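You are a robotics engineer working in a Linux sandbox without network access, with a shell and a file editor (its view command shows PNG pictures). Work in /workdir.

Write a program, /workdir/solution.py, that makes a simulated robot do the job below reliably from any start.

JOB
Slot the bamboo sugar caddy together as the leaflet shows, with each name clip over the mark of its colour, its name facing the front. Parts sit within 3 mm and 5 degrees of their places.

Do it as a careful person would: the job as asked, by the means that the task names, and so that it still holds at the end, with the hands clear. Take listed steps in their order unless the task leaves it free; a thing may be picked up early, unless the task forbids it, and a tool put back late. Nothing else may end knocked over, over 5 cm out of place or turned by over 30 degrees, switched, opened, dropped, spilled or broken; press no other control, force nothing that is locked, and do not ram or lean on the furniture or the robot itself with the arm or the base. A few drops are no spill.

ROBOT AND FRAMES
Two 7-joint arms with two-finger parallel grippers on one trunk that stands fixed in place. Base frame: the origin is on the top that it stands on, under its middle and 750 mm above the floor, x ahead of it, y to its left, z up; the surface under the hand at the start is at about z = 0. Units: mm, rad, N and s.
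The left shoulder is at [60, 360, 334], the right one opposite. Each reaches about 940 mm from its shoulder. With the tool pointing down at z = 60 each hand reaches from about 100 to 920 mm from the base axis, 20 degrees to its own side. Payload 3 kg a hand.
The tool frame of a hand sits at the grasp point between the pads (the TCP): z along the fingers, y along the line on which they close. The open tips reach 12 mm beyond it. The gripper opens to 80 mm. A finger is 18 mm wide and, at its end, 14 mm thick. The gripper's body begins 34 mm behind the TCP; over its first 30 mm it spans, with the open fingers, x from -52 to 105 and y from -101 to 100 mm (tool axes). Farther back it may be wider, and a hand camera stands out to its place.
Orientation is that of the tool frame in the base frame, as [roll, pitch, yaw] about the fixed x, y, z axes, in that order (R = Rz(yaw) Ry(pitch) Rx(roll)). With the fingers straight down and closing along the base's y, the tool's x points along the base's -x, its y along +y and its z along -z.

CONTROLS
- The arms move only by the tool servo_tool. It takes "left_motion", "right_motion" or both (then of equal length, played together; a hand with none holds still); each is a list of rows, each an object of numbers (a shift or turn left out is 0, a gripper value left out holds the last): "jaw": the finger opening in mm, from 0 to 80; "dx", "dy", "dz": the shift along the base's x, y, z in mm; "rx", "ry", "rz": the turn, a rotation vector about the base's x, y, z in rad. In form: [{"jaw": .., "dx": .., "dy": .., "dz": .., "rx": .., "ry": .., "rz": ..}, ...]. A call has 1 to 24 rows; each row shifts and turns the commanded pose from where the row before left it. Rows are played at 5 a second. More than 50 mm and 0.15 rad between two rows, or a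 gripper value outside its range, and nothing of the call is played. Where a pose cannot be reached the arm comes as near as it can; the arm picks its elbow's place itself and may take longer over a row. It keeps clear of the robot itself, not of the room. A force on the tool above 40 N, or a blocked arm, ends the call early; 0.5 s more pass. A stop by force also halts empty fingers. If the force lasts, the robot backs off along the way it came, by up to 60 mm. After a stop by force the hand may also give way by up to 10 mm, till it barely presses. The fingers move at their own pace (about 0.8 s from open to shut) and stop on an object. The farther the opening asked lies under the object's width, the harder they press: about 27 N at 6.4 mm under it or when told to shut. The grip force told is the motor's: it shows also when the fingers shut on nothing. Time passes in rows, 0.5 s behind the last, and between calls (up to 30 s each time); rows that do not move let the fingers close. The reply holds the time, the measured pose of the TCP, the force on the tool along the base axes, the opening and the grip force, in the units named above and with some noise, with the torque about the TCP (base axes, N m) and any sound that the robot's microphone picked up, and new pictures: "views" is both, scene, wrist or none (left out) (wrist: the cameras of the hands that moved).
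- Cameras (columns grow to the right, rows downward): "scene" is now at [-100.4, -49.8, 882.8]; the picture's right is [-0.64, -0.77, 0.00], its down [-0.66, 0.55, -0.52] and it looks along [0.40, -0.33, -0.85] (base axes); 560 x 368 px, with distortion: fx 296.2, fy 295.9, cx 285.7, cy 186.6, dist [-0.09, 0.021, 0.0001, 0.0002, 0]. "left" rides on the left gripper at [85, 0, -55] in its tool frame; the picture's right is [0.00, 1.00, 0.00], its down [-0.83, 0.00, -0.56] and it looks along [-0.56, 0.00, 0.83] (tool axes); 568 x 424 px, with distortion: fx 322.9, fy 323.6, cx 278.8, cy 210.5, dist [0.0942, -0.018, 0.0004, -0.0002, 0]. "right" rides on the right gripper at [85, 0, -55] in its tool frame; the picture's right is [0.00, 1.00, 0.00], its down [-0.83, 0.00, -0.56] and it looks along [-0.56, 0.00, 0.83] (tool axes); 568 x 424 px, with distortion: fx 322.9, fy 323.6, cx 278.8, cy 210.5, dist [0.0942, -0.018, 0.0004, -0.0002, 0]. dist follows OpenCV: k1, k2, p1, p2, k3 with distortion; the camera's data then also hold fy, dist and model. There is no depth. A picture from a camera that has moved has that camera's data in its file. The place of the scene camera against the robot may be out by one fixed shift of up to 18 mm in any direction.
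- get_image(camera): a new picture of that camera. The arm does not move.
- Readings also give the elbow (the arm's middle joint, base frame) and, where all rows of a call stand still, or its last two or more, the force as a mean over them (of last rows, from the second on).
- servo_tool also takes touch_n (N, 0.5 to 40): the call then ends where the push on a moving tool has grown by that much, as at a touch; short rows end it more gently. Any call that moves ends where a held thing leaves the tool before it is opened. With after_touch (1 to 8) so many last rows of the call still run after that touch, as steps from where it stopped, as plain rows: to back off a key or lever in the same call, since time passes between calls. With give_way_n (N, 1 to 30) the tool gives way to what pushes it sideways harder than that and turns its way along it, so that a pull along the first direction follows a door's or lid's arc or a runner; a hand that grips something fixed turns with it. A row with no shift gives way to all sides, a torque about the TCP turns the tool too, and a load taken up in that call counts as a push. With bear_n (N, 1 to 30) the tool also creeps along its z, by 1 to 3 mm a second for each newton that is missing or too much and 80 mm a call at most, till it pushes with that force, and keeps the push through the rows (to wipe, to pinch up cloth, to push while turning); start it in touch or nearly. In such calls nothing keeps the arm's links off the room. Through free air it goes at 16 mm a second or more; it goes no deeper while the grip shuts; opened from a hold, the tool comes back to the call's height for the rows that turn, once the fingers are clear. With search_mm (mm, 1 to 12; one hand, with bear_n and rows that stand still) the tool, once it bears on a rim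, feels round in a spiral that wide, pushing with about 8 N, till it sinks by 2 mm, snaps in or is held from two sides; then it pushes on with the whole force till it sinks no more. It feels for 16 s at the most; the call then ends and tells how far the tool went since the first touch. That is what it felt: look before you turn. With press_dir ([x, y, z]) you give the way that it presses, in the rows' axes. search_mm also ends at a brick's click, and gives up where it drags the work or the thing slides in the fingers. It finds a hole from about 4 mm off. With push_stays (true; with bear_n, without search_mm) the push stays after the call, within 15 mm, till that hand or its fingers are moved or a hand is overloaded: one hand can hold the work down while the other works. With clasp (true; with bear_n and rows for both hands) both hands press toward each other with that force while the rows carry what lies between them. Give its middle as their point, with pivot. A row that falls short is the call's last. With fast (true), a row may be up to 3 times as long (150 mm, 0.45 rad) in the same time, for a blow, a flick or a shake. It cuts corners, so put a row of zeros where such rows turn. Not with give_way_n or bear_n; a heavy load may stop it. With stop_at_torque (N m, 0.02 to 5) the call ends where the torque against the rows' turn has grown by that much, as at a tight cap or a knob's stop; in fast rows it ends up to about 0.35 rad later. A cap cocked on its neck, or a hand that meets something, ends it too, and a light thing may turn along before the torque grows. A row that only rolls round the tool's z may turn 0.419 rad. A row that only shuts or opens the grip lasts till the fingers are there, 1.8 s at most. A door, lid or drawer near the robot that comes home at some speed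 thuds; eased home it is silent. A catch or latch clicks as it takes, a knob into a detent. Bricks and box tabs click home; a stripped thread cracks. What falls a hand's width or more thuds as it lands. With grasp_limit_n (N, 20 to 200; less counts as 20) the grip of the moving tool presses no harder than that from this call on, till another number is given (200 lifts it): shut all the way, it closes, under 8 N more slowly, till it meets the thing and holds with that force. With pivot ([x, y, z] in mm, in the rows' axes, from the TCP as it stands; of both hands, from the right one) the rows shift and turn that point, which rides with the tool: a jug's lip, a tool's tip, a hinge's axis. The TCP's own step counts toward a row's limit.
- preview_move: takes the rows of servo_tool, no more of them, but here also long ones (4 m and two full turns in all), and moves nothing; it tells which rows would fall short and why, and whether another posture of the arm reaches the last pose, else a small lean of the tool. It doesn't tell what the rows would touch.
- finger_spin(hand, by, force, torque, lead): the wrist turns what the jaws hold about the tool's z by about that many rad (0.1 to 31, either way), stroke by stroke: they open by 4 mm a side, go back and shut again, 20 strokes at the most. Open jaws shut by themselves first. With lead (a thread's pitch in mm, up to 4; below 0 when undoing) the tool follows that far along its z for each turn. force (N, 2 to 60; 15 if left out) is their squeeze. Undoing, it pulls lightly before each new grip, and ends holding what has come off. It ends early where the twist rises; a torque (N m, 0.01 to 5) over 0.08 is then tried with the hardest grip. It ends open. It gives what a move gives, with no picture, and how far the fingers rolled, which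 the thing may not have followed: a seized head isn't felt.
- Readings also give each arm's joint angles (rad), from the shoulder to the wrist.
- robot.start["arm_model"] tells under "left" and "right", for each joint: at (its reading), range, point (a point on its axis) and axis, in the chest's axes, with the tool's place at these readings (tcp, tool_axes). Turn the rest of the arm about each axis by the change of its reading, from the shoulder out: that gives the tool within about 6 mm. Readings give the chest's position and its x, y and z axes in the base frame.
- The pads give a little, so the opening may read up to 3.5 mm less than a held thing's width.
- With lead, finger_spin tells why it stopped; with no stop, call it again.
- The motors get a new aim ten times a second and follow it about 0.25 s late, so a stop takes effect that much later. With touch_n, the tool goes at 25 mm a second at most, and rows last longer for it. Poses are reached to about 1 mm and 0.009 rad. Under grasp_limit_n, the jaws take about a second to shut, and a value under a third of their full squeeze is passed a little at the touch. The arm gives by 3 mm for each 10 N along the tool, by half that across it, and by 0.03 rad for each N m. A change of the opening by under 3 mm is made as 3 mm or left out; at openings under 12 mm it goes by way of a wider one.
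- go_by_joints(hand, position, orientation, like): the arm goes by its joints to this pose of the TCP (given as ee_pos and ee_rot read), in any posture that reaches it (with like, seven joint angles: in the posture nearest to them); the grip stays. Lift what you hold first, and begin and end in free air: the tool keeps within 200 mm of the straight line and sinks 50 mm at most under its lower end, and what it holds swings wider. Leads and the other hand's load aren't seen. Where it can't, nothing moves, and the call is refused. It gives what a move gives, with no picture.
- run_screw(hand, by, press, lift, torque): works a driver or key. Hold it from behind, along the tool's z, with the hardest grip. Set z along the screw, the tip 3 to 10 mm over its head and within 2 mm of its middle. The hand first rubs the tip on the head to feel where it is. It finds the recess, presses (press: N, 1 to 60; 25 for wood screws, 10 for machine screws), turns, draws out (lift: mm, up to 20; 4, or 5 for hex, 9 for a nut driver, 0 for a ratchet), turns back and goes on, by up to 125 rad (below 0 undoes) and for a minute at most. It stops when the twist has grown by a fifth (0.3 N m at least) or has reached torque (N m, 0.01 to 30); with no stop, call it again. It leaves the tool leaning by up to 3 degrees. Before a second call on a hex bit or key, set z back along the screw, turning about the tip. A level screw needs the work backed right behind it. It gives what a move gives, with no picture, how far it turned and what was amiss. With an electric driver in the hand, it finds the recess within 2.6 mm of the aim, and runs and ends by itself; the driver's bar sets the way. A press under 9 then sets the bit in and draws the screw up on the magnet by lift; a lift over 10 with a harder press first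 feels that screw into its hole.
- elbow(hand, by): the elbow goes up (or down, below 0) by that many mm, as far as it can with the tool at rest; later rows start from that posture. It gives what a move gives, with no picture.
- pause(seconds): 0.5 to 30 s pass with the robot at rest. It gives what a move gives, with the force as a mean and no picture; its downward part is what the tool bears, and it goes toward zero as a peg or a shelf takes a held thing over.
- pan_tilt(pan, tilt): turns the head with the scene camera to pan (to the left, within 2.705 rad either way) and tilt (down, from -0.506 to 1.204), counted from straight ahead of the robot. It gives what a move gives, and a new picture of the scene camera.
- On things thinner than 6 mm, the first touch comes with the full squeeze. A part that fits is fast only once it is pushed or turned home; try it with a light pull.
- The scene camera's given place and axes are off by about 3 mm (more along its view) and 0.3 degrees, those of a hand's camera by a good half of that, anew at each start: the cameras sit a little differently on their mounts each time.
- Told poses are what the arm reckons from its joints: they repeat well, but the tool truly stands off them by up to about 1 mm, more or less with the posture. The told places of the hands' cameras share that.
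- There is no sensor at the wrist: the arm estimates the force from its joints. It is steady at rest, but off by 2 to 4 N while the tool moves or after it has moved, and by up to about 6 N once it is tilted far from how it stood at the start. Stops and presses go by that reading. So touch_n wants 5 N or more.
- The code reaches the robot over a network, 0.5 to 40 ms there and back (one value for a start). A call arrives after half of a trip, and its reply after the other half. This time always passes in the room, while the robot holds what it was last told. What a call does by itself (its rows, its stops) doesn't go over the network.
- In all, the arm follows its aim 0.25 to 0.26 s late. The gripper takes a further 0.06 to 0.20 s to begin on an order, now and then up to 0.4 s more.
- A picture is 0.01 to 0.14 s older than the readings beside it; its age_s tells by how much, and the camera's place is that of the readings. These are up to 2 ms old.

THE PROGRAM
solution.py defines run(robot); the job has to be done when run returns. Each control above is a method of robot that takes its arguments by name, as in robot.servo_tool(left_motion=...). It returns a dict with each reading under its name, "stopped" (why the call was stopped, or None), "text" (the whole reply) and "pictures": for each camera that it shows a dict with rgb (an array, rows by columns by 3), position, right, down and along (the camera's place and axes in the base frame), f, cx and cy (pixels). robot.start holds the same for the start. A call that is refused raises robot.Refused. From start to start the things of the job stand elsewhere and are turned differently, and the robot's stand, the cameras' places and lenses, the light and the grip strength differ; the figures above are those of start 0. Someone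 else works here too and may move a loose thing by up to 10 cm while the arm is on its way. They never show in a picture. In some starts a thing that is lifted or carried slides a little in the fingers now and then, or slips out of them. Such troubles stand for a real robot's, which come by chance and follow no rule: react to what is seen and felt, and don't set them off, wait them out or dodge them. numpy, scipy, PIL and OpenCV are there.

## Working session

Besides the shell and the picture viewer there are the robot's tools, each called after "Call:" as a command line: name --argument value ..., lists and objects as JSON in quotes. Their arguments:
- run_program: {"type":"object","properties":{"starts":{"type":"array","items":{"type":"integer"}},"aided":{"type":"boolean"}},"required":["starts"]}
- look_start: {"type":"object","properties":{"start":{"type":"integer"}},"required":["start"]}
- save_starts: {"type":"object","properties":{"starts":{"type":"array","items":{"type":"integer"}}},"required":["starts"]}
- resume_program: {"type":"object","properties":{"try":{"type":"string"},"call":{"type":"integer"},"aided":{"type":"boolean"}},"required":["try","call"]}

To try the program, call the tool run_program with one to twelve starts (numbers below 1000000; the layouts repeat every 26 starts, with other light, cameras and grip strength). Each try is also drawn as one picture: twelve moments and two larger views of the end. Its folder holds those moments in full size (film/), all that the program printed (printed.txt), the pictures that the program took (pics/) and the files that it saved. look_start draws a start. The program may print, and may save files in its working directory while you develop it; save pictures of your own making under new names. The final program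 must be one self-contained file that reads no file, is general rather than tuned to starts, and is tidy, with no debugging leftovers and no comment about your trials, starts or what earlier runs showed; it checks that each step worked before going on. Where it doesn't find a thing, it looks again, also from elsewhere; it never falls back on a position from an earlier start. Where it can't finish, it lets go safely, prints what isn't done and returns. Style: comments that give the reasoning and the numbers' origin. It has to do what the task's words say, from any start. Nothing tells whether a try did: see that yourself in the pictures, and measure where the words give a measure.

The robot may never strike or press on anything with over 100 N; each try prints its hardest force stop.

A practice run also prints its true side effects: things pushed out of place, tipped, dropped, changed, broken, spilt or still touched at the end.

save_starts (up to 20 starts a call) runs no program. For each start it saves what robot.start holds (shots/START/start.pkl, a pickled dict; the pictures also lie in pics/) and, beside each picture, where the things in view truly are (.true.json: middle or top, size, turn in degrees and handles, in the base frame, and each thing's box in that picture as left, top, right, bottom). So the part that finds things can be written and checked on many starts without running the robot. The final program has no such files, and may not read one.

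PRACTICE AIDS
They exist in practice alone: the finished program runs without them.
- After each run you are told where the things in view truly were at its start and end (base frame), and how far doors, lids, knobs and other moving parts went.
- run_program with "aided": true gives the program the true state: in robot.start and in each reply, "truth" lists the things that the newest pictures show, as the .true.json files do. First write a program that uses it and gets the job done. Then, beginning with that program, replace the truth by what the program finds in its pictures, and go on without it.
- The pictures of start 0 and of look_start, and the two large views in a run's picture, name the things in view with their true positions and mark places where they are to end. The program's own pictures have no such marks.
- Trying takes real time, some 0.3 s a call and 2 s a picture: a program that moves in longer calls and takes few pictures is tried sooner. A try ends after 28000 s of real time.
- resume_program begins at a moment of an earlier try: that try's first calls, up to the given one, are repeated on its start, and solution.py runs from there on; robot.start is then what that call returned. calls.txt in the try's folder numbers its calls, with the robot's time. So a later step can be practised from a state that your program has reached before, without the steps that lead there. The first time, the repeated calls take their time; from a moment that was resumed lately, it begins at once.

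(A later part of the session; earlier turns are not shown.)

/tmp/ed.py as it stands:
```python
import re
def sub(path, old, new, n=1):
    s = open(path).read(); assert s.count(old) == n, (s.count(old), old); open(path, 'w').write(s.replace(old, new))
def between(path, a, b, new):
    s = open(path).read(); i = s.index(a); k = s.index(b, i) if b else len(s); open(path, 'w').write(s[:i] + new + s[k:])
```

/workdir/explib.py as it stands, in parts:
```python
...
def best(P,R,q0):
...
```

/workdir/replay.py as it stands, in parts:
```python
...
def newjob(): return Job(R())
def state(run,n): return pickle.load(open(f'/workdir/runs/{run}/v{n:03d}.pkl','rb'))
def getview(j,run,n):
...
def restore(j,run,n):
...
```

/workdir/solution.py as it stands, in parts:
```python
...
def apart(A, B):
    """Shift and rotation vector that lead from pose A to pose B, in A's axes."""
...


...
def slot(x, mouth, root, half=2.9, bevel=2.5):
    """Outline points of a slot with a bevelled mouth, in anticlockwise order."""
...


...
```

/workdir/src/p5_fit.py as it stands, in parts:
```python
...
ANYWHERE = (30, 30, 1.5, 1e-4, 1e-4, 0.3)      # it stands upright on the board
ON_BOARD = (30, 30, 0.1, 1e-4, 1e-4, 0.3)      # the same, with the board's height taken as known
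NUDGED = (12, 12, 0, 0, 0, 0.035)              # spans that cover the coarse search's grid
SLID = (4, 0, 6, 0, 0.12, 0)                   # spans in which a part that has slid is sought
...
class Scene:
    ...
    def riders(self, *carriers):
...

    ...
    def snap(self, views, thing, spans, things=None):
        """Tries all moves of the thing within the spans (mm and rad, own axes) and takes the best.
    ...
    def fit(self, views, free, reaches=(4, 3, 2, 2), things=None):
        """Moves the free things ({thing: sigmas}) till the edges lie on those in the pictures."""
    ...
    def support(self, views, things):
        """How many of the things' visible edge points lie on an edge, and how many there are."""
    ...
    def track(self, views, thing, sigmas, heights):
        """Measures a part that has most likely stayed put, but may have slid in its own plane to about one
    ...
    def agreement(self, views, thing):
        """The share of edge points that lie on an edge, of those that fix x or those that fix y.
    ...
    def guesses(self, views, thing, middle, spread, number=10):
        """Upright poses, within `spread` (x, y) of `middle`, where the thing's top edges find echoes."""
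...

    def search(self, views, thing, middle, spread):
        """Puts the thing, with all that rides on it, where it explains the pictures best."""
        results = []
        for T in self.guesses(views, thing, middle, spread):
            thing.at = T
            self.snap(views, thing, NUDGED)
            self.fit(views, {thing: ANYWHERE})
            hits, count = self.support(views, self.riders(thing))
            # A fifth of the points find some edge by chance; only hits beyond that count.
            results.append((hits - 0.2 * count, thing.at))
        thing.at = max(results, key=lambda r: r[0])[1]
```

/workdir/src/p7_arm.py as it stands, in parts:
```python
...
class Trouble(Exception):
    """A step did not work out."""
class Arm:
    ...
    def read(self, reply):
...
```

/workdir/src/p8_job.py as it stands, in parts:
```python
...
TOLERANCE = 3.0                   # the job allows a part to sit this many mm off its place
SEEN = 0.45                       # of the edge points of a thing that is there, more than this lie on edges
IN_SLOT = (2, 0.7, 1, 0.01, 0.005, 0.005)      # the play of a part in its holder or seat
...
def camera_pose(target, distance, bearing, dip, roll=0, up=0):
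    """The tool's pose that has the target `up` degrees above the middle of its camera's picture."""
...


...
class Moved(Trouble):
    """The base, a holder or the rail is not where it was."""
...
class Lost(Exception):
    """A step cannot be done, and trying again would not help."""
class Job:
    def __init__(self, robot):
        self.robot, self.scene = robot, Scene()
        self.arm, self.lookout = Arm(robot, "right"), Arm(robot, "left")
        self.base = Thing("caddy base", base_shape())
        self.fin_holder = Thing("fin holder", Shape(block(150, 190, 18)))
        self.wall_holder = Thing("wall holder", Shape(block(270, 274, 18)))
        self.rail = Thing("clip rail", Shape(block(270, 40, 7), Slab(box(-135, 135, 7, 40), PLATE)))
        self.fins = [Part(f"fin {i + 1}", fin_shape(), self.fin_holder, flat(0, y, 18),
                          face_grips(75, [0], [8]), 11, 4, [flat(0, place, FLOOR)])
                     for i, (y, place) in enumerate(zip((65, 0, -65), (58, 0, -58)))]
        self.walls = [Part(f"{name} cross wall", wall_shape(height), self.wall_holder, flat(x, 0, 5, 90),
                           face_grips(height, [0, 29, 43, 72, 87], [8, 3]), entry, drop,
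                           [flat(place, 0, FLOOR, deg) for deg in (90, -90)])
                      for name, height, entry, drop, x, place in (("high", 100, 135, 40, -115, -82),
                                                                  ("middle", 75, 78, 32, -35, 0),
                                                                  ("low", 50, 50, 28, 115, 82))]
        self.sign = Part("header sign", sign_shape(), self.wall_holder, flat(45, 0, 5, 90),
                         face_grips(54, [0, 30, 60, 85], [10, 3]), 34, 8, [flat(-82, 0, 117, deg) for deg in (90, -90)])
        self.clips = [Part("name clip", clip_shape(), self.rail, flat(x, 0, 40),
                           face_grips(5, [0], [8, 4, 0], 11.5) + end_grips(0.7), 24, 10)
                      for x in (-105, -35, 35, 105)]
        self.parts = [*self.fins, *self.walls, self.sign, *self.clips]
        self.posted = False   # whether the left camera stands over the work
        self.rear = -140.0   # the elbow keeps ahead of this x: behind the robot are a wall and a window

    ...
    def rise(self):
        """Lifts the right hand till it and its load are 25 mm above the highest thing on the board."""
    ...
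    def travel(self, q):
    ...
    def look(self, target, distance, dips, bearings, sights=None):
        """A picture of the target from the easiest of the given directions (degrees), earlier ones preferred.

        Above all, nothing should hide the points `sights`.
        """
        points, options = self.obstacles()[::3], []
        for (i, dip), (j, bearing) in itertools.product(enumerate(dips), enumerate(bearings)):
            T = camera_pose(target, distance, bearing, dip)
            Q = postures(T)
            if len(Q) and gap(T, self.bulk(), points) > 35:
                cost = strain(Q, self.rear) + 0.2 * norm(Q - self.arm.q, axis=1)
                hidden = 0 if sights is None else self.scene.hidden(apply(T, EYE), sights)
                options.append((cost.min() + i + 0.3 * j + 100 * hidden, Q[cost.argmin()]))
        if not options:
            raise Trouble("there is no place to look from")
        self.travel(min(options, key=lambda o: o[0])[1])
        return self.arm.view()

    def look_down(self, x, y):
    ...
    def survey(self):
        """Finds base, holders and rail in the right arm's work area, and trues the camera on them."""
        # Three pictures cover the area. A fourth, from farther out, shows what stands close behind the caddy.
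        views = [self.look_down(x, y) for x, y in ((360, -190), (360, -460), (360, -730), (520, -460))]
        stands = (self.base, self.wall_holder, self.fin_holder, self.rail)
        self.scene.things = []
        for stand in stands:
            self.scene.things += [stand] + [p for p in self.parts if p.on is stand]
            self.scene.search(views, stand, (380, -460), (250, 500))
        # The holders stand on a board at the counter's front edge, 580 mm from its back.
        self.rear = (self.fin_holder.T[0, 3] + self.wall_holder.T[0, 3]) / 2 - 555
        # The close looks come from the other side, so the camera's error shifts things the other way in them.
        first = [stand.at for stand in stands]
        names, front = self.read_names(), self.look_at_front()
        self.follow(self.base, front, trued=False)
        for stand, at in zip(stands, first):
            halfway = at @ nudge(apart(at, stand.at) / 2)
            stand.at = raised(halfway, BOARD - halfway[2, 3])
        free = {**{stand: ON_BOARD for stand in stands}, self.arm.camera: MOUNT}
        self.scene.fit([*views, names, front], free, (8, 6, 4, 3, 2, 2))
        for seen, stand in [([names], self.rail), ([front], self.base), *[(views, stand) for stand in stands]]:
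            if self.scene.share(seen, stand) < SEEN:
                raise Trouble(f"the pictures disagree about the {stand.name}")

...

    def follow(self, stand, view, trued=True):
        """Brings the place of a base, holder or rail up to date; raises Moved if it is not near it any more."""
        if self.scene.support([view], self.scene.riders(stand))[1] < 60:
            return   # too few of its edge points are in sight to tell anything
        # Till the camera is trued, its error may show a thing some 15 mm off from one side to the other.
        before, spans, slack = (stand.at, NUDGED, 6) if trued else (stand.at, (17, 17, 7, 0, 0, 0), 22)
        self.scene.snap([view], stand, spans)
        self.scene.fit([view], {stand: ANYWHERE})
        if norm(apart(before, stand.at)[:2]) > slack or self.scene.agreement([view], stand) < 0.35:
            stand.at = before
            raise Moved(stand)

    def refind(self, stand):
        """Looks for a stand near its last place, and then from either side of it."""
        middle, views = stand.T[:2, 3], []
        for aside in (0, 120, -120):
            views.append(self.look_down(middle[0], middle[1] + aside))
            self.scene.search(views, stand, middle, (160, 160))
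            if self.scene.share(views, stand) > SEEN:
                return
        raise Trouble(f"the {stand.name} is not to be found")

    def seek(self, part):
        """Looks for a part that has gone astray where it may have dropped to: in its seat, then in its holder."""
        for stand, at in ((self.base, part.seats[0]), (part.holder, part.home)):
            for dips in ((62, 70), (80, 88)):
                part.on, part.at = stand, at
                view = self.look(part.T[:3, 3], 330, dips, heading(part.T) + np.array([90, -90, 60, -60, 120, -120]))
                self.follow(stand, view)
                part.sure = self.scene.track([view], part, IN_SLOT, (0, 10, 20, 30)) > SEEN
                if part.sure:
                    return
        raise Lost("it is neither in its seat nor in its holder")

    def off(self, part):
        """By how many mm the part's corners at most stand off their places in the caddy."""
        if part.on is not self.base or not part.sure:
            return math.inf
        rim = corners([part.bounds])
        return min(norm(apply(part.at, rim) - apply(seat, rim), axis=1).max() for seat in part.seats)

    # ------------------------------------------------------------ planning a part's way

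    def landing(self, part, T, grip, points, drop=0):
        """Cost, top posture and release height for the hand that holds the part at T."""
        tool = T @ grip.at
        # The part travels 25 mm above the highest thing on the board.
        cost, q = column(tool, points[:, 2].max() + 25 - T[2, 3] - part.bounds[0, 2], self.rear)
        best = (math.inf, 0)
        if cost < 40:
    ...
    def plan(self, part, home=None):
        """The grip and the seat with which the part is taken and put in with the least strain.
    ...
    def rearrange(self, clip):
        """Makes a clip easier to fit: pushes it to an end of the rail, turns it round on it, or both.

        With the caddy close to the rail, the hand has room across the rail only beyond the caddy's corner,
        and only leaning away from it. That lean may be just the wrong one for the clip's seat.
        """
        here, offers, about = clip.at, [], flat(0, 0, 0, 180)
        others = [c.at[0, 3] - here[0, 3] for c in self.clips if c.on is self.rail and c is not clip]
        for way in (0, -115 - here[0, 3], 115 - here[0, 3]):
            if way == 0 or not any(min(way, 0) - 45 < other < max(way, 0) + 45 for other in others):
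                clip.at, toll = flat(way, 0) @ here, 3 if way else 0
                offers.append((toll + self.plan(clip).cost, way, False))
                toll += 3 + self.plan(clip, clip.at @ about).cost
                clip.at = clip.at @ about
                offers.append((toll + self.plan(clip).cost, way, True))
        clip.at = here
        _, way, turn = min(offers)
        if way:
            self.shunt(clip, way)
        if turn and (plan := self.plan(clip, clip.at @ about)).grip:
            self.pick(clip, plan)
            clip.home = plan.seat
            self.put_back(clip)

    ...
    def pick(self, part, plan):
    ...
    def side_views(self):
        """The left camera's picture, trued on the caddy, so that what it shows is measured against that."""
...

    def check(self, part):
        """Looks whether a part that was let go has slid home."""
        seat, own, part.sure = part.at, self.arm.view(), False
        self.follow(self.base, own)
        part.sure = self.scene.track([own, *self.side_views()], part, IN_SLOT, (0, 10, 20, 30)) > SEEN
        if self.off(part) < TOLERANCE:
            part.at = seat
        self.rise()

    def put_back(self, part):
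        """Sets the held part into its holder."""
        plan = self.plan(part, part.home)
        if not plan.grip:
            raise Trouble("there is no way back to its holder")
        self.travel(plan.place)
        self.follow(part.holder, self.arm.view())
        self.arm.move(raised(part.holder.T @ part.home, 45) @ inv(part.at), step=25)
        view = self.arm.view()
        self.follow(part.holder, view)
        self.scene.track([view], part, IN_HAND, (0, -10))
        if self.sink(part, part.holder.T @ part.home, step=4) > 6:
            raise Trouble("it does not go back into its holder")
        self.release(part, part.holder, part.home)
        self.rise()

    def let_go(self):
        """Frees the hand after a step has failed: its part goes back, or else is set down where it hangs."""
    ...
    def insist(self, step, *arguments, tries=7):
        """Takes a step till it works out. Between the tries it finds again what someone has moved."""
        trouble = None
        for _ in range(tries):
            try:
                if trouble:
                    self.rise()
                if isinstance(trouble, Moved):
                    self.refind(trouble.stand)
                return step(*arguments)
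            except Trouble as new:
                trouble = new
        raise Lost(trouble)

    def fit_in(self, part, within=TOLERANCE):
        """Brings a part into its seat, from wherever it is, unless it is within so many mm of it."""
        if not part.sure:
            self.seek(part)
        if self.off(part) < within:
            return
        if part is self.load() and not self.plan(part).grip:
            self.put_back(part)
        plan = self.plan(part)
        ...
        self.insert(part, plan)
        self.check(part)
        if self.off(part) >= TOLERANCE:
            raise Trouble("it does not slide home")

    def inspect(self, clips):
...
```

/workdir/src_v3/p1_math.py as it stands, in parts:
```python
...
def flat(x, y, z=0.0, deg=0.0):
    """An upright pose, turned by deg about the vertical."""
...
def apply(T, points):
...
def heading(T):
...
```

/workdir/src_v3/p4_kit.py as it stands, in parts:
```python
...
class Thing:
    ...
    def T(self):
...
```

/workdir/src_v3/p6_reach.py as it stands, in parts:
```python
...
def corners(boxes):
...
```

```bash
cd /workdir && cat > /tmp/e3.py <<'E'
exec(open('/tmp/ed.py').read())
P='src/p8_job.py'
between(P,'    def seek(self','    # ------------------------------------------------------------ planning','''    def spot(self, part, views):
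        """Measures a part that has dropped to the pose it is given, or has stuck up to 30 mm above that."""
        at = part.at
        part.sure = self.scene.track(views, part, IN_SLOT, (0, 10, 20, 30)) > SEEN
        if part not in self.clips and self.off(part) < TOLERANCE:
            part.at = at   # its slots place a plate better than the pictures do

    def seek(self, part):
        """Looks for a part whose place is in doubt, from two heights: in its seat, then in its holder."""
        for stand, at in ((self.base, part.seats[0]), (part.holder, part.home)):
            for dips in ((62, 70), (80, 88)):
                part.on, part.at = stand, at
                view = self.look(part.T[:3, 3], 330, dips, heading(part.T) + np.array([90, -90, 60, -60, 120, -120]))
                self.follow(stand, view)
                self.spot(part, [view])
                if part.sure:
                    return
        raise Lost(f"the {part.name} is neither in its seat nor in its holder")

    def off(self, part):
        """By how many mm the part's corners at most stand off their places in the caddy.

        Slots and sides leave a plate less play along itself than a picture can tell, so that counts for clips only.
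        """
        if part.on is not self.base or not part.sure:
            return math.inf
        rim, counts = corners([part.bounds]), (part in self.clips, 1, 1)
        return min(norm((apply(inv(seat) @ part.at, rim) - rim) * counts, axis=1).max() for seat in part.seats)

''')
between(P,'    def check(self','    def put_back','''    def check(self, part):
        """Looks whether a part that was let go has slid home."""
        own, part.sure = self.arm.view(), False
        self.follow(self.base, own)
        self.spot(part, [own, *self.side_views()])
        self.rise()
        if self.off(part) >= TOLERANCE:
            part.sure = False   # so it gets a second look, from elsewhere, before it is taken out again
            raise Trouble("it is not seen to slide home")

''')
sub(P,'''        self.check(part)
        if self.off(part) >= TOLERANCE:
            raise Trouble("it does not slide home")
''','''        self.check(part)
''')
sub(P,'''        self.scene.things = []
        for stand in stands:''','''        self.scene.things, self.arm.camera.at = [], np.eye(4)
        for stand in stands:''')
E
python3 /tmp/e3.py; cat > /tmp/a.py <<'E'
exec(open('/workdir/replay.py').read())
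for run in sorted(glob.glob('/workdir/runs/01[78]_*')):
    run=run.split('/')[-1]; j=newjob(); t0=time.time()
    restore(j,run,7); s=state(run,7); n=7
    L=open(f'/workdir/runs/{run}/log.txt').read()
    views=[getview(j,run,n) for n in (1,2,3,4)]
    plates=[*j.walls,j.sign]; res=[]
    def merit(ps):
        h,c=j.scene.support(views,ps); return h-0.2*c
    for order in itertools.permutations(range(4)):
        for p,i in zip(plates,order): p.at=plates[i].home
        res.append((round(merit(plates)),order))
    res.sort(reverse=True); out=[]
    for f in j.fins:
        a=merit([f]); f.at=f.at@flat(0,0,0,180); out.append((round(a),round(merit([f])))); f.at=f.home
    v=getview(j,run,5); sh=[]
    print(run,res[:3],out,f'{time.time()-t0:.1f}s')
E
python3 /tmp/a.py
```

```text
017_start11 [(532, (0, 1, 2, 3)), (408, (0, 1, 3, 2)), (348, (0, 2, 1, 3))] [(280, 86), (241, 83), (194, 109)] 1.9s
017_start19 [(781, (0, 1, 2, 3)), (565, (2, 1, 0, 3)), (552, (1, 0, 2, 3))] [(284, 104), (163, 104), (81, 22)] 1.3s
018_start29 [(654, (0, 1, 2, 3)), (515, (0, 1, 3, 2)), (383, (1, 0, 2, 3))] [(294, 93), (254, 104), (89, 64)] 1.4s
018_start40 [(874, (0, 1, 2, 3)), (630, (2, 1, 0, 3)), (618, (0, 1, 3, 2))] [(247, 130), (59, 25), (133, 47)] 1.2s
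018_start42 [(734, (0, 1, 2, 3)), (492, (0, 1, 3, 2)), (487, (2, 1, 0, 3))] [(288, 104), (195, 115), (70, 16)] 1.1s
018_start43 [(702, (0, 1, 2, 3)), (499, (0, 1, 3, 2)), (490, (1, 0, 2, 3))] [(267, 93), (89, 57), (109, 28)] 1.2s
018_start44 [(769, (0, 1, 2, 3)), (593, (0, 1, 3, 2)), (449, (1, 0, 2, 3))] [(258, 101), (99, 62), (85, 20)] 1.0s
018_start46 [(604, (0, 1, 2, 3)), (459, (0, 1, 3, 2)), (409, (0, 3, 2, 1))] [(302, 101), (273, 81), (113, 68)] 1.8s
018_start47 [(754, (0, 1, 2, 3)), (576, (0, 1, 3, 2)), (439, (1, 0, 2, 3))] [(306, 114), (220, 134), (88, 36)] 1.8s
018_start48 [(662, (0, 1, 2, 3)), (504, (0, 1, 3, 2)), (408, (1, 0, 2, 3))] [(285, 93), (244, 89), (94, 58)] 1.1s
018_start49 [(689, (0, 1, 2, 3)), (488, (2, 1, 0, 3)), (465, (1, 0, 2, 3))] [(263, 99), (172, 107), (54, 9)] 1.5s
018_start50 [(602, (0, 1, 2, 3)), (465, (0, 1, 3, 2)), (345, (1, 0, 2, 3))] [(287, 81), (248, 92), (99, 57)] 1.2s
018_start51 [(699, (0, 1, 2, 3)), (533, (0, 1, 3, 2)), (433, (1, 0, 2, 3))] [(306, 100), (275, 113), (111, 69)] 1.0s
018_start64 [(789, (0, 1, 2, 3)), (575, (2, 1, 0, 3)), (571, (1, 0, 2, 3))] [(313, 110), (157, 103), (99, 21)] 1.1s
```

```bash
cd /workdir && cat > /tmp/e4.py <<'E'
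exec(open('/tmp/ed.py').read())
P='src/p5_fit.py'
between(P,'    def search(self',None,'''    def choose(self, views, things, options):
        """Gives the things those poses, of several sets, with which they explain the pictures best."""
        def merit(poses):
            for thing, at in zip(things, poses):
                thing.at = at
            hits, count = self.support(views, self.riders(*things))
            # A fifth of the points find some edge by chance; only hits beyond that count.
            return hits - 0.2 * count

        merit(max(options, key=merit))

    def search(self, views, thing, middle, spread):
        """Finds the thing, with all that rides on it, within `spread` (x, y) of `middle`."""
        options = []
        for T in self.guesses(views, thing, middle, spread):
            thing.at = T
            self.snap(views, thing, NUDGED)
            self.fit(views, {thing: ANYWHERE})
            options.append([thing.at])
        self.choose(views, [thing], options)
''')
P='src/p8_job.py'
sub(P,'''        # The holders stand on a board at''','''        # The walls and the sign share one holder; their heights and lengths tell which stands in which slot.
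        plates = [*self.walls, self.sign]
        self.scene.choose(views, plates, itertools.permutations(plate.home for plate in plates))
        for plate in plates:
            plate.home = plate.at
        # The holders stand on a board at''')
sub(P,'''                self.follow(stand, view)
                self.spot(part, [view])
''','''                self.follow(stand, view)
                if stand is self.rail:   # a clip may stand anywhere on it that the others leave free
                    ways = [way for way in np.arange(-120, 121, 2) - at[0, 3]
                            if all(abs(way - other) > 38 for other in self.neighbours(part))]
                    self.scene.choose([view], [part], [[flat(way, 0) @ at] for way in ways])
                    part.home = part.at
                self.spot(part, [view])
''')
sub(P,'''    def off(self, part):''','''    def neighbours(self, clip):
        """How far along the rail the other clips stand from this one."""
        return [c.at[0, 3] - clip.at[0, 3] for c in self.clips if c.on is self.rail and c is not clip]

    def off(self, part):''')
sub(P,'''        here, offers, about = clip.at, [], flat(0, 0, 0, 180)
        others = [c.at[0, 3] - here[0, 3] for c in self.clips if c.on is self.rail and c is not clip]
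''','''        here, others, about, offers = clip.at, self.neighbours(clip), flat(0, 0, 0, 180), []
''')
E
python3 /tmp/e4.py; cat > faults.py <<'E'
# ---- fault injection: a second look after every part; a put-back of some; a wrong belief about one clip
_fit_in = Job.fit_in; _seen = set()
def _f(self, part, within=TOLERANCE):
    if id(part) not in _seen:
        _seen.add(id(part))
        if part in (self.fins[1], self.walls[0], self.walls[2], self.sign, self.clips[0]):
            self.pick(part, self.plan(part)); self.travel(self.plan(part).place); self.let_go()
            part.sure = False
        if part is self.clips[1]:
            part.at = part.home = flat(-14, 0) @ part.at; part.sure = False
        _fit_in(self, part, within)
        part.sure = False
    return _fit_in(self, part, within)
Job.fit_in = _f
E
python3 build.py dev && cat faults.py >> solution.py && python3 -c "import ast;ast.parse(open('solution.py').read())"
```

```text
(no output)
```

Call:
run_program --starts '[29,11]' --aided true

```text
start 29: the program ran to its end; ended at 422 s after 237 calls; force stops 0; side effects: none; picture: runs/019_start29/film.png
truly, at the start (base frame, mm): caddy base middle [314.0, -422.0, 84.0], turned 88.0 degrees; stepped fin middle [312.0, -758.0, 71.0], turned 178.0 degrees; stepped fin middle [315.0, -693.0, 71.0], turned 178.0 degrees; stepped fin middle [317.0, -628.0, 71.0], turned 178.0 degrees; low cross wall middle [469.0, -138.0, 38.0], turned 88.0 degrees; middle cross wall middle [319.0, -132.0, 51.0], turned 88.0 degrees; high cross wall middle [239.0, -130.0, 63.0], turned 88.0 degrees; header sign middle [399.0, -135.0, 40.0], turned 88.0 degrees; name clip middle [479.0, -413.0, 39.0], turned 88.0 degrees; name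 clip middle [474.0, -553.0, 39.0], turned 88.0 degrees; name clip middle [482.0, -343.0, 39.0], turned 88.0 degrees; name clip middle [477.0, -483.0, 39.0], turned 88.0 degrees; clip rail middle [478.0, -448.0, 28.0], turned 88.0 degrees; long grey board middle [344.0, -423.0, 4.0], turned 88.0 degrees; wall holder middle [354.0, -134.0, 17.0], turned 88.0 degrees; fin holder middle [315.0, -693.0, 17.0], turned 88.0 degrees
truly, at the end (base frame, mm): caddy base middle [314.0, -422.0, 84.0], turned 88.0 degrees; stepped fin middle [312.0, -480.0, 69.0], turned 178.0 degrees; stepped fin middle [314.0, -422.0, 69.0], turned 178.0 degrees; stepped fin middle [316.0, -364.0, 69.0], turned 178.0 degrees; low cross wall middle [469.0, -138.0, 38.0], turned 88.0 degrees; middle cross wall middle [319.0, -132.0, 51.0], turned 88.0 degrees; high cross wall middle [239.0, -130.0, 63.0], turned 88.0 degrees; header sign middle [399.0, -135.0, 40.0], turned 88.0 degrees; name clip middle [479.0, -413.0, 39.0], turned 88.0 degrees; name clip middle [474.0, -553.0, 39.0], turned 88.0 degrees; name clip middle [482.0, -343.0, 39.0], turned 88.0 degrees; name clip middle [477.0, -483.0, 39.0], turned 88.0 degrees; long grey board middle [344.0, -423.0, 4.0], turned 88.0 degrees; clip rail middle [478.0, -448.0, 28.0], turned 88.0 degrees; fin holder middle [315.0, -692.0, 17.0], turned 88.0 degrees; wall holder middle [354.0, -134.0, 17.0], turned 88.0 degrees
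The job is broken off: the caddy base is not where it was
Not in place: high cross wall, middle cross wall, low cross wall, header sign, name clip, name clip, name clip, name clip.
calls 237 t 422.5 cpu 113

start 11: the program ran to its end; ended at 1115 s after 658 calls; force stops 0; side effects: none; picture: runs/019_start11/film.png
truly, at the start (base frame, mm): caddy base middle [324.0, -417.0, 84.0], turned 3.0 degrees; stepped fin middle [332.0, -728.0, 71.0], turned -180.0 degrees; stepped fin middle [331.0, -663.0, 71.0], turned -180.0 degrees; stepped fin middle [331.0, -598.0, 71.0], turned -180.0 degrees; low cross wall middle [464.0, -102.0, 38.0], turned 90.0 degrees; middle cross wall middle [314.0, -103.0, 51.0], turned 90.0 degrees; high cross wall middle [234.0, -103.0, 63.0], turned 90.0 degrees; header sign middle [394.0, -102.0, 40.0], turned 90.0 degrees; name clip middle [485.0, -377.0, 39.0], turned 90.0 degrees; name clip middle [486.0, -517.0, 39.0], turned 90.0 degrees; name clip middle [485.0, -307.0, 39.0], turned 90.0 degrees; name clip middle [486.0, -447.0, 39.0], turned 90.0 degrees; long grey board middle [350.0, -393.0, 4.0], turned 90.0 degrees; clip rail middle [485.0, -412.0, 28.0], turned 90.0 degrees; fin holder middle [331.0, -663.0, 17.0], turned 90.0 degrees; wall holder middle [349.0, -103.0, 17.0], turned 90.0 degrees
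truly, at the end (base frame, mm): caddy base middle [325.0, -417.0, 84.0], turned 3.0 degrees; stepped fin middle [267.0, -420.0, 69.0], turned 94.0 degrees; stepped fin middle [325.0, -417.0, 69.0], turned 94.0 degrees; stepped fin middle [383.0, -413.0, 69.0], turned 94.0 degrees; low cross wall middle [330.0, -498.0, 49.0], turned 3.0 degrees; middle cross wall middle [325.0, -417.0, 62.0], turned 3.0 degrees; high cross wall middle [320.0, -335.0, 74.0], turned 4.0 degrees; header sign middle [320.0, -335.0, 152.0], turned 3.0 degrees; name clip middle [242.0, -504.0, 65.0], turned 4.0 degrees; name clip middle [301.0, -500.0, 65.0], turned 4.0 degrees; name clip middle [359.0, -497.0, 65.0], turned 3.0 degrees; name clip middle [417.0, -493.0, 65.0], turned 4.0 degrees; fin holder middle [332.0, -664.0, 17.0], turned 90.0 degrees; long grey board middle [350.0, -393.0, 4.0], turned 90.0 degrees; clip rail middle [486.0, -412.0, 28.0], turned 91.0 degrees; leaflet middle [35.0, -735.0, 133.0], turned 84.0 degrees
All parts were seen in their places.
calls 658 t 1114.6 cpu 240
```

```bash
cd /workdir && grep -n "==\|TROUBLE\|track\|STOP" runs/019_start29/log.txt | sed -n '8,200p' | grep -A1 "== seek\|put_back\|TROUBLE\|STOP" | cut -c1-140 | head -50; tail -32 runs/019_start29/log.txt | cut -c1-170; echo; grep -A4 "== seek" runs/019_start11/log.txt | grep "agr" | cut -c1-110;  grep "TROUBLE\|STOP\|REFUSED" runs/019_start11/log.txt
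```

```text
87:== seek
91:   track fin 1 [-0.3 0.2 -0.3 0. 0. -0.1] 0.68 [0.68] T [-0.1 0.4 0.6] tilt 0/0.0 off 0.6
--
112:== put_back
113:== plan fin 2 cost 0.2 fuss 0.0 short 0 [0.9 0. 67.6] lean 24 w 4.8 0.0s
--
125:== seek
129:   track fin 2 [1.2 -0.3 13.8 -0.1 -4.6 0.1] 0.17 [0.19] T [0.8 59. -13.6] tilt 0/4.6 off 22.2
--
191:== seek
195:   track fin 2 [-0.4 0.3 -0.3 0. 0. -0.1] 0.69 [0.69] T [-0.1 0.4 0.3] tilt 0/0.0 off 0.7
--
248:== seek
252:   track fin 3 [0.1 0. -0.2 0. -0.1 0.2] 0.73 [0.73] T [-0.4 0.6 0.4] tilt 0/0.1 off 0.5
--
276:== put_back
277:== plan high cross wall cost 0.4 fuss 0.0 short 0 [43.1 0.2 97. ] lean 32 w 4.8 0.0s
--
291:== seek
295:  TROUBLE the caddy base is not where it was
296:== refind
300:== seek
306:  TROUBLE the caddy base is not where it was
307:== refind
311:== seek
317:  TROUBLE the caddy base is not where it was
318:== refind
323:== seek
329:  TROUBLE the caddy base is not where it was
330:== refind
334:== seek
340:  TROUBLE the caddy base is not where it was
341:== refind
346:== seek
352:  TROUBLE the caddy base is not where it was
353:== refind
357:== seek
363:  TROUBLE the caddy base is not where it was
364:== let_go
== seek
  swing right [448. -440.5 400.3] [-0.09, -0.14, -0.06, 2.01, -0.1, 1.82, -0.12] dq 0.0 w 14.6
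  swing right [329.9 -603.9 309.3] [0.73, -1.38, -1.04, 2.56, -1.12, 1.81, -2.5] dq 0.05 w 14.6
  swing right [309.3 -421.8 252. ] [0.73, -1.68, -1.04, 3.01, -1.12, 1.66, -2.5] dq 0.1 w 14.6
 view 66 right call 219 t 382.5
   fit caddy base [-0.2 0.1 -0.3 0. 0. 0.1] 0.54of1072 agr 0.22 [314.7 -422.3 8. ] -1.9 T [-0.7 0.2 0.5] tilt 0/-0.0
  TROUBLE the caddy base is not where it was
== refind
  swing right [334. -566.8 453.2] [0.28, -0.71, -0.52, 2.29, -0.58, 1.77, -1.33] dq 0.01 w 14.6
  swing right [342.2 -422.3 337.5] [-0.1, -0.43, -0.05, 2.46, -0.1, 1.67, -0.12] dq 0.01 w 14.6
 view 67 right call 223 t 389.2
   search caddy base [314.7 -422.3 8.3] -2.0 0.53 4.5s
== seek
  swing right [447.8 -440.8 398.3] [-0.1, -0.13, -0.05, 2.01, -0.1, 1.83, -0.12] dq 0.01 w 14.6
  swing right [329.7 -603.4 309. ] [0.73, -1.38, -1.03, 2.56, -1.12, 1.81, -2.5] dq 0.06 w 14.6
  swing right [309.3 -422.3 251.4] [0.73, -1.68, -1.03, 3.01, -1.12, 1.66, -2.5] dq 0.18 w 14.6
 view 68 right call 228 t 402.1
   fit caddy base [-0.2 0. -0.4 0. 0. 0.1] 0.54of1074 agr 0.23 [314.5 -422.3 8. ] -1.9 T [-0.5 0.3 0.5] tilt 0/-0.0
  TROUBLE the caddy base is not where it was
== refind
  swing right [342.3 -422.5 337.2] [-0.1, -0.43, -0.05, 2.46, -0.1, 1.67, -0.12] dq 0.01 w 14.6
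 view 69 right call 231 t 408.0
   search caddy base [314.9 -422.3 8.4] -2.0 0.53 4.1s
== seek
  swing right [448.9 -441.5 398. ] [-0.09, -0.13, -0.06, 2.01, -0.1, 1.82, -0.12] dq 0.0 w 14.6
  swing right [330.9 -604.3 309. ] [0.73, -1.38, -1.03, 2.56, -1.12, 1.81, -2.5] dq 0.06 w 14.6
  swing right [309.2 -422.3 251.9] [0.73, -1.68, -1.03, 3.01, -1.12, 1.66, -2.5] dq 0.1 w 14.6
 view 70 right call 236 t 420.4
   fit caddy base [-0.2 0. -0.5 0. 0. 0.1] 0.54of1072 agr 0.23 [314.7 -422.2 7.9] -1.9 T [-0.7 0.2 0.6] tilt 0/-0.0
  TROUBLE the caddy base is not where it was
== let_go
  move [309.4 -422.1 301.8] err [0. -0.2 -0.1] [-0.2 0. 0.2] F [0.9 0.8 -0.4] [-0.08, 0.15, -0.11] w 14.6

   fit caddy base [0.2 0.3 -0.5 0. 0. -0.1] 0.64of706 agr 0.60 [324.9 -417.6 8. ] -86.6 T [-0.6 -0.9 0.5] tilt
   fit caddy base [0. -0.1 -0.3 0. 0. 0.1] 0.54of992 agr 0.49 [324.9 -417.6 7.7] -86.6 T [-0.7 -0.8 0.8] tilt 
   fit caddy base [0.4 -0.5 -1.2 0. 0. 0. ] 0.67of995 agr 0.66 [325.2 -417.8 7.5] -86.6 T [-0.9 -1.1 1. ] tilt
   fit caddy base [0.3 0. 0.1 0. 0. 0. ] 0.54of1133 agr 0.40 [325.3 -417.8 7.9] -86.6 T [-0.9 -1.3 0.6] tilt 0
   fit caddy base [-0.2 0.1 -0.7 0. 0. 0. ] 0.55of1133 agr 0.41 [325.5 -417.8 7.9] -86.5 T [-0.9 -1.4 0.6] til
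   fit caddy base [-0.1 0.3 -0.7 0. 0. 0. ] 0.67of1238 agr 0.64 [325.5 -417.7 7.7] -86.6 T [-0.8 -1.4 0.8] til
   fit caddy base [0. 0.3 -0.5 0. 0. 0. ] 0.67of1490 agr 0.65 [325.5 -417.6 8.1] -86.5 T [-0.7 -0.5 0.4] tilt 
   fit caddy base [-0.2 0.4 0.1 0. 0. 0.1] 0.72of1491 agr 0.66 [325.6 -417.8 8.5] -86.5 T [-0.8 -0.6 0. ] tilt
   fit caddy base [-0.3 0.2 -0.1 0. 0. 0. ] 0.59of1382 agr 0.57 [325.4 -417.8 8. ] -86.5 T [-0.8 -0.3 0.5] til
   fit caddy base [0. 0. 0.1 0. 0. 0. ] 0.62of1537 agr 0.59 [325.2 -418.1 8.2] -86.5 T [-1.1 -0.2 0.3] tilt 0/
   fit caddy base [0.2 0.2 -0.4 0. 0. 0. ] 0.61of1583 agr 0.58 [325.2 -418.1 7.9] -86.4 T [-1.1 -0.1 0.6] tilt
   fit caddy base [-0.2 0.1 -0.7 0. 0. -0.1] 0.64of1594 agr 0.58 [325.2 -417.4 7.7] -86.6 T [-0.5 -0.2 0.8] ti
  TROUBLE the caddy base is not where it was
  TROUBLE the wall holder is not where it was
  TROUBLE the wall holder is not where it was
   STOP touch call 343
   REFUSED go_by_joints it found no way there; nothing moved
   REFUSED go_by_joints it found no way there; nothing moved
   REFUSED go_by_joints it found no way there; nothing moved
   REFUSED go_by_joints it found no way there; nothing moved
  TROUBLE it does not stand where it did
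```

```bash
cd /workdir && grep -n -B5 -A3 "TROUBLE\|REFUSED" runs/019_start11/log.txt | cut -c1-160 | head -120
```

```text
295-   fit caddy base [0.3 0. 0.1 0. 0. 0. ] 0.54of1133 agr 0.40 [325.3 -417.8 7.9] -86.6 T [-0.9 -1.3 0.6] tilt 0/0.0
296-   track high cross wall [-5.3 0.1 20.9 -0.1 4.1 0. ] 0.27 [0.3] T [-68.4 237.5 -36.4] tilt 0/-4.1 off 29.7
297-  swing right [319.4 -337.8 263.6] [0.43, -0.68, -0.13, 2.85, -0.39, 1.31, -0.6] dq 0.01 w 14.9
298- view 59 right call 189 t 333.8
299-   fit caddy base [0.3 0.3 0.3 0. 0. 0. ] 0.48of1155 agr 0.35 [325.7 -418. 8.3] -86.6 T [-1.1 -1.6 0.2] tilt 0/0.0
300:  TROUBLE the caddy base is not where it was
301-== refind
302-  swing right [352.7 -417.6 337.5] [-0.03, -0.4, -0.1, 2.43, -0.1, 1.67, -0.09] dq 0.0 w 14.9
303- view 60 right call 192 t 337.1
--
431- view 87 right call 276 t 473.2
432-   fit wall holder [0.5 -0.3 0.3 0. 0. -0.1] 0.87of376 agr 0.77 [350.7 -103.5 8.3] 0.2 T [-0.7 0.5 -0.3] tilt 0/0.0
433-  move [465.7 -103.2 100.3] err [0.4 0.2 0.4] [0.1 0.1 -0.1] F [-0.5 -0.8 -0.5] [-0.13, -0.17, 0.01] w 14.9
434- view 88 right call 278 t 476.0
435-   fit wall holder [-0.2 -20.6 0. 0. 0. 0. ] 0.91of200 agr 0.50 [350.5 -124.1 8.3] 0.2 T [-0.4 21.1 -0.3] tilt 0/0.0
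436:  TROUBLE the wall holder is not where it was
437-  move [465.7 -103.2 197.9] err [0. -0.1 0.2] [0.1 0.1 -0.1] F [-0.3 -0.5 -1.9] [-0.08, -0.1, -0.25] w 14.9
438-== refind
439-  swing right [378.2 -103.4 338. ] [0.62, -0.12, -0.08, 2.17, 0.27, 1.59, 0.48] dq 0.08 w 14.9
--
444- view 90 right call 285 t 490.2
445-   fit wall holder [0.1 0.3 -0.3 0. 0. 0. ] 0.87of376 agr 0.78 [350.6 -103.4 8.2] 0.2 T [-0.6 0.4 -0.2] tilt 0/0.0
446-  move [465.6 -103. 100.2] err [0.2 0.2 0.1] [0. 0.2 0. ] F [-1.6 -1.6 -0.3] [-0.06, -0.22, 0.03] w 14.9
447- view 91 right call 287 t 492.2
448-   fit wall holder [0. -28.6 0.4 0. 0. 0. ] 0.83of215 agr 0.20 [350.7 -132. 8.6] 0.2 T [-0.6 29. -0.6] tilt 0/0.0
449:  TROUBLE the wall holder is not where it was
450-  move [465.6 -103. 197.9] err [-0.1 0.2 -0.4] [0. 0.2 0. ] F [-0.6 -1.7 -1.2] [0.05, -0.14, -0.25] w 14.9
451-== refind
452-  swing right [378.8 -103.5 338.1] [0.62, -0.12, -0.08, 2.17, 0.27, 1.59, 0.48] dq 0.01 w 14.9
--
635-  move [485.8 -518.3 81.9] err [0.4 -0.4 0.1] [0.1 0.2 -0.2] F [-0.4 -2.1 -1.6] [0.19, 0.05, 0.16] w 11.1
636- view 129 right call 405 t 668.0
637-   track name clip [-0.3 -0.2 -0.5 0. -0.6 0. ] 0.77 [0.77] T [1.5 -0.3 -1. ] tilt 0/0.6 
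638-  move [485.8 -518.3 250.4] err [0. -0.1 0.1] [0. 0.2 -0.1] F [-1. -2.5 0.4] [-0.02, -0.22, 0.09] w 11.1
639-== plan name clip cost 10.6 fuss 0.0 short 8 [-0.4 -0.6 5.6] lean 32 w 11.1 0.1s
640:   REFUSED go_by_joints it found no way there; nothing moved
641-  swing right [494. -634.3 360.1] [-0.18, -0.35, -0.39, 2.54, 1.64, 0.39, 0.2] dq 0.01 w 11.1
642:   REFUSED go_by_joints it found no way there; nothing moved
643-  swing right [393.2 -633. 302.6] [0.0, -0.53, -0.6, 2.66, 2.2, -0.01, -0.08] dq 0.05 w 11.1
644-  swing right [300.8 -501.9 231.9] [0.2, -0.7, -0.82, 2.79, 2.77, -0.43, -0.36] dq 0.07 w 11.1
645-  swing right [300.8 -501.9 231.9] [0.2, -0.7, -0.82, 2.79, 2.77, -0.43, -0.36] dq 0.07 w 11.1
646-  swing right [300.8 -501.9 231.9] [0.2, -0.7, -0.82, 2.79, 2.77, -0.43, -0.36] dq 0.07 w 11.1
647-== let_go
648-== put_back
649-== plan name clip cost 0.6 fuss 0.0 short 0 [-0.4 -0.6 5.6] lean 32 w 11.1 0.0s
650:   REFUSED go_by_joints it found no way there; nothing moved
651:   REFUSED go_by_joints it found no way there; nothing moved
652-  swing right [388.6 -636.1 317.5] [-0.12, -0.53, -0.46, 2.67, 2.16, -0.03, -0.03] dq 0.04 w 11.1
653-  swing right [489.5 -635.2 360.9] [-0.45, -0.34, -0.11, 2.55, 1.61, 0.37, 0.23] dq 0.01 w 11.1
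654-  swing right [489.5 -635.2 360.9] [-0.45, -0.34, -0.11, 2.55, 1.61, 0.37, 0.23] dq 0.01 w 11.1
--
777-  move [418.6 -494. 152.8] err [0.2 -0.4 0.1] [0.1 0. -0.2] F [-0.3 -0.6 -1.9] [0.04, 0.09, -0.18] w 20.8
778- view 151 right call 490 t 803.9
779-   fit caddy base [-0.1 0.1 -0.4 0. 0. 0. ] 0.62of507 agr 0.61 [325. -417.9 8.3] -86.5 T [-0.9 0. 0.2] tilt 0/-0.0
780-   fit name clip [0.8 0.1 0.1 0. 0. 0. ] 0.15of75 T [75.6 42.5 -55.5] tilt 0/-5.6
781-   track name clip [4.1 0. 1. 0. -5.6 0. ] 0.19 [0.21] T [64.8 42.6 -63.1] tilt 0/0.0 off 37.4
782:  TROUBLE it does not stand where it did
783-  move [418.6 -494. 217.1] err [0.1 0.3 0. ] [0.1 0. -0.2] F [0.2 -2. -1.4] [0.04, 0.11, 0.03] w 20.8
784-== seek
785-  swing right [421.7 -571.1 302.1] [-0.48, -0.38, -0.02, 2.57, -0.13, 0.9, -2.05] dq 0.04 w 20.8
```

```bash
cd /workdir && awk '/^==/{s=($2=="seek"||$2=="refind")} s&&/track|== seek/' runs/019_start11/log.txt | cut -c1-120 | sed 's/tilt.* off/off/' | head -70
```

```text
== seek
   track fin 1 [0. 0.4 -0.2 0.2 0. 0. ] 0.69 [0.69] T [-1.2 0. 0.7] off 0.5
== seek
   track fin 2 [0.1 0. 8.9 -0.1 0.4 0. ] 0.08 [0.09] T [-1.5 58.2 -8. ] off 9.7
   track fin 2 [2.2 0.2 36.1 0.1 -2.5 0. ] 0.07 [0.08] T [-3.6 58. -36.3] off 40.3
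   track fin 2 [0. 0. -0.3 -0.1 0. 0. ] 0.79 [0.79] T [-0.6 1.4 0.8] tilt 0/-0.0 
== seek
   track fin 2 [-0.2 0.1 0.1 -0.1 -0.1 0. ] 0.68 [0.68] T [-0.6 -0.3 0.9] off 0.4
== seek
   track fin 3 [-0.1 -0.1 -0.1 -0.1 -0.1 0.1] 0.70 [0.7] T [-0.8 -0.3 0.8] off 0.4
== seek
   track high cross wall [-5.3 0.1 20.9 -0.1 4.1 0. ] 0.27 [0.3] T [-68.4 237.5 -36.4] off 29.7
== seek
   track high cross wall [-0.1 0. 20.9 0. 3.9 -0.1] 0.28 [0.31] T [-73.8 237.7 -36.9] off 29.2
   track high cross wall [0. -0.3 -6.1 0.3 -3. -0.2] 0.17 [0.19] T [-70.7 238.4 -2.6] off 13.2
   track high cross wall [0.1 0.3 -0.4 -0.1 0.1 0. ] 0.76 [0.76] T [0.4 0.6 0. ] tilt 0/-0.1 
== seek
   track middle cross wall [0.5 0. 0.4 0.1 0.1 0. ] 0.74 [0.74] T [-1.9 0.9 0.4] off 0.8
== seek
   track header sign [-1. -0.3 -0.2 0.3 0. 0.1] 0.42 [0.42] T [90.9 228.4 -113.2] off 1.3
   track header sign [0.9 -0.1 0. 0.2 0. 0.1] 0.29 [0.29] T [89.4 228.3 -113.3] off 1.0
   track header sign [-0.2 0. -0.2 0. 0. -0.1] 0.83 [0.83] T [1.2 0.5 0.6] tilt 0/-0.0 
== seek
   track header sign [0. 0.4 -0.5 0.3 0. 0. ] 0.87 [0.87] T [-0.6 0.7 0. ] off 0.8
== seek
   track name clip [1.4 -0.1 10.9 0. 0. 0. ] 0.33 [0.37] T [181.8 -27.7 -37.1] off 11.0
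   track name clip [-3.4 0. 13. 0. -3.7 0. ] 0.41 [0.46] T [183.4 -27.9 -52.5] off 14.8
   track name clip [0.8 0.2 -0.2 0. 0. 0. ] 0.67 [0.67] T [0.9 0.2 -0.6] tilt 0/0.0 
== seek
   track name clip [0.2 -0.1 0. 0. 0. 0. ] 0.84 [0.84] T [-0.5 1.9 -0.2] off 0.3
== seek
   track name clip [1. 0.3 0.4 0. 0. 0. ] 0.35 [0.35] T [70.7 42.9 -26.7] off 1.1
   track name clip [2.1 0.4 36.1 0. 5.6 0. ] 0.45 [0.51] T [76.1 42.1 -55.5] off 38.2
== seek
   track name clip [2.8 0.3 0.4 -0.1 0. 0. ] 0.39 [0.39] T [68.9 42.9 -26.4] off 2.8
   track name clip [-1.2 0. 16. 0. 1.9 0. ] 0.40 [0.45] T [74.3 42.8 -40.2] off 16.8
   track name clip [1. 0. -0.1 0. 0. 0. ] 0.73 [0.73] T [0.6 0.3 -0.1] tilt 0/-0.0 
== seek
   track name clip [-0.3 0.1 0.1 0. 0. 0. ] 0.64 [0.64] T [-0.9 0.5 0. ] off 0.3
== seek
   track name clip [0.3 0. 0.2 0. 0. 0. ] 0.84 [0.84] T [-0.6 1. -0.2] off 0.3
```

```bash
cd /workdir && cat > /tmp/e5.py <<'E'
exec(open('/tmp/ed.py').read())
P='src/p5_fit.py'
sub(P,'''NUDGED = ''','''NEARBY = (3, 3, 1.5, 1e-4, 1e-4, 0.03)         # the same, once it has been snapped to its edges
NUDGED = ''')
P='src/p8_job.py'
between(P,'    def follow(self','    def neighbours(self','''    def follow(self, stand, view, trued=True):
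        """Brings the place of the base, a holder or the rail up to date; raises Moved if it has left it."""
        if self.scene.support([view], self.scene.riders(stand))[1] < 60:
            return   # too few of its edge points are in sight to tell anything
        # Till the camera is trued, its error may show a thing some 15 mm off from one side to the other.
        before, spans, slack = (stand.at, NUDGED, 6) if trued else (stand.at, (17, 17, 7, 0, 0, 0), 22)
        self.scene.snap([view], stand, spans)
        self.scene.fit([view], {stand: NEARBY})
        if norm(apart(before, stand.at)[:2]) > slack or self.scene.agreement([view], stand) < 0.35:
            stand.at = before
            if stand not in self.vouched:
                raise Moved(stand)

    def refind(self, stand):
        """Looks for a stand within 160 mm of its last place, from above and then from either side."""
        before, views = stand.at, []
        for aside in (0, 120, -120):
            views.append(self.look_down(before[0, 3], before[1, 3] + aside))
            self.scene.search(views, stand, before[:2, 3], (160, 160))
            if norm(apart(before, stand.at) / (4, 4, 4, 1, 1, 0.03)) < 1:
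                # It has not moved: the picture that said so was too dark, and will be so again on the next try.
                return self.vouched.append(stand)
            if self.scene.share(views, stand) > SEEN:
                return
            stand.at = before
        raise Trouble(f"the {stand.name} is not to be found")

    def spot(self, part, views):
        """Measures a part that has dropped to the pose it is given, or has stuck up to 30 mm above that."""
        at = part.at
        share = self.scene.track(views, part, IN_SLOT, (0, 10, 20, 30))
        part.sure = share > SEEN
        if part not in self.clips and self.off(part) < TOLERANCE:
            part.at = at   # its slots place a plate better than the pictures do
        return share

    def seek(self, part):
        """Looks whether a part is in its seat or in its holder; if need be, once more from higher up."""
        for dips in ((55, 65, 75), (80, 88)):
            finds = []
            for stand, at in ((self.base, part.seats[0]), (part.holder, part.home)):
                part.on, part.at, part.sure = stand, at, False
                view = self.look(part.T[:3, 3], 330, dips, heading(part.T) + np.array([90, -90, 60, -60, 120, -120]))
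                self.follow(stand, view)
                if stand is self.rail:   # a clip may stand anywhere on it that the others leave free
                    ways = [way for way in np.arange(-120, 121, 2) - at[0, 3]
                            if all(abs(way - other) > 38 for other in self.neighbours(part))]
                    self.scene.choose([view], [part], [[flat(way, 0) @ at] for way in ways])
                finds.append((self.spot(part, [view]), stand, part.at))
                part.sure = False
            # An empty seat has edges much like the part's, so the better of the two matches counts.
            share, part.on, part.at = max(finds, key=lambda find: find[0])
            part.sure = share > SEEN
            if part.sure:
                return
        raise Lost(f"the {part.name} is neither in its seat nor in its holder")

''')
sub(P,'''        self.posted = False   # whether''','''        self.vouched = []     # stands that were thought to have moved in this step, but had not
        self.posted = False   # whether''')
sub(P,'''        trouble = None
        for _ in range(tries):''','''        trouble, self.vouched = None, []
        for _ in range(tries):''')
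sub(P,'''        for (i, dip), (j, bearing) in itertools.product(enumerate(dips), enumerate(bearings)):
            T = camera_pose(target, distance, bearing, dip)
''','''        for (i, dip), (j, bearing), back in itertools.product(enumerate(dips), enumerate(bearings), (0, 100)):
            T = camera_pose(target, distance + back, bearing, dip)
''')
sub(P,"cost.min() + i + 0.3 * j + 100 * hidden","cost.min() + i + 0.3 * j + back / 12 + 100 * hidden")
E
python3 /tmp/e5.py; python3 build.py dev && cat faults.py >> solution.py && python3 -c "import ast;ast.parse(open('solution.py').read())"
```

```text
(no output)
```

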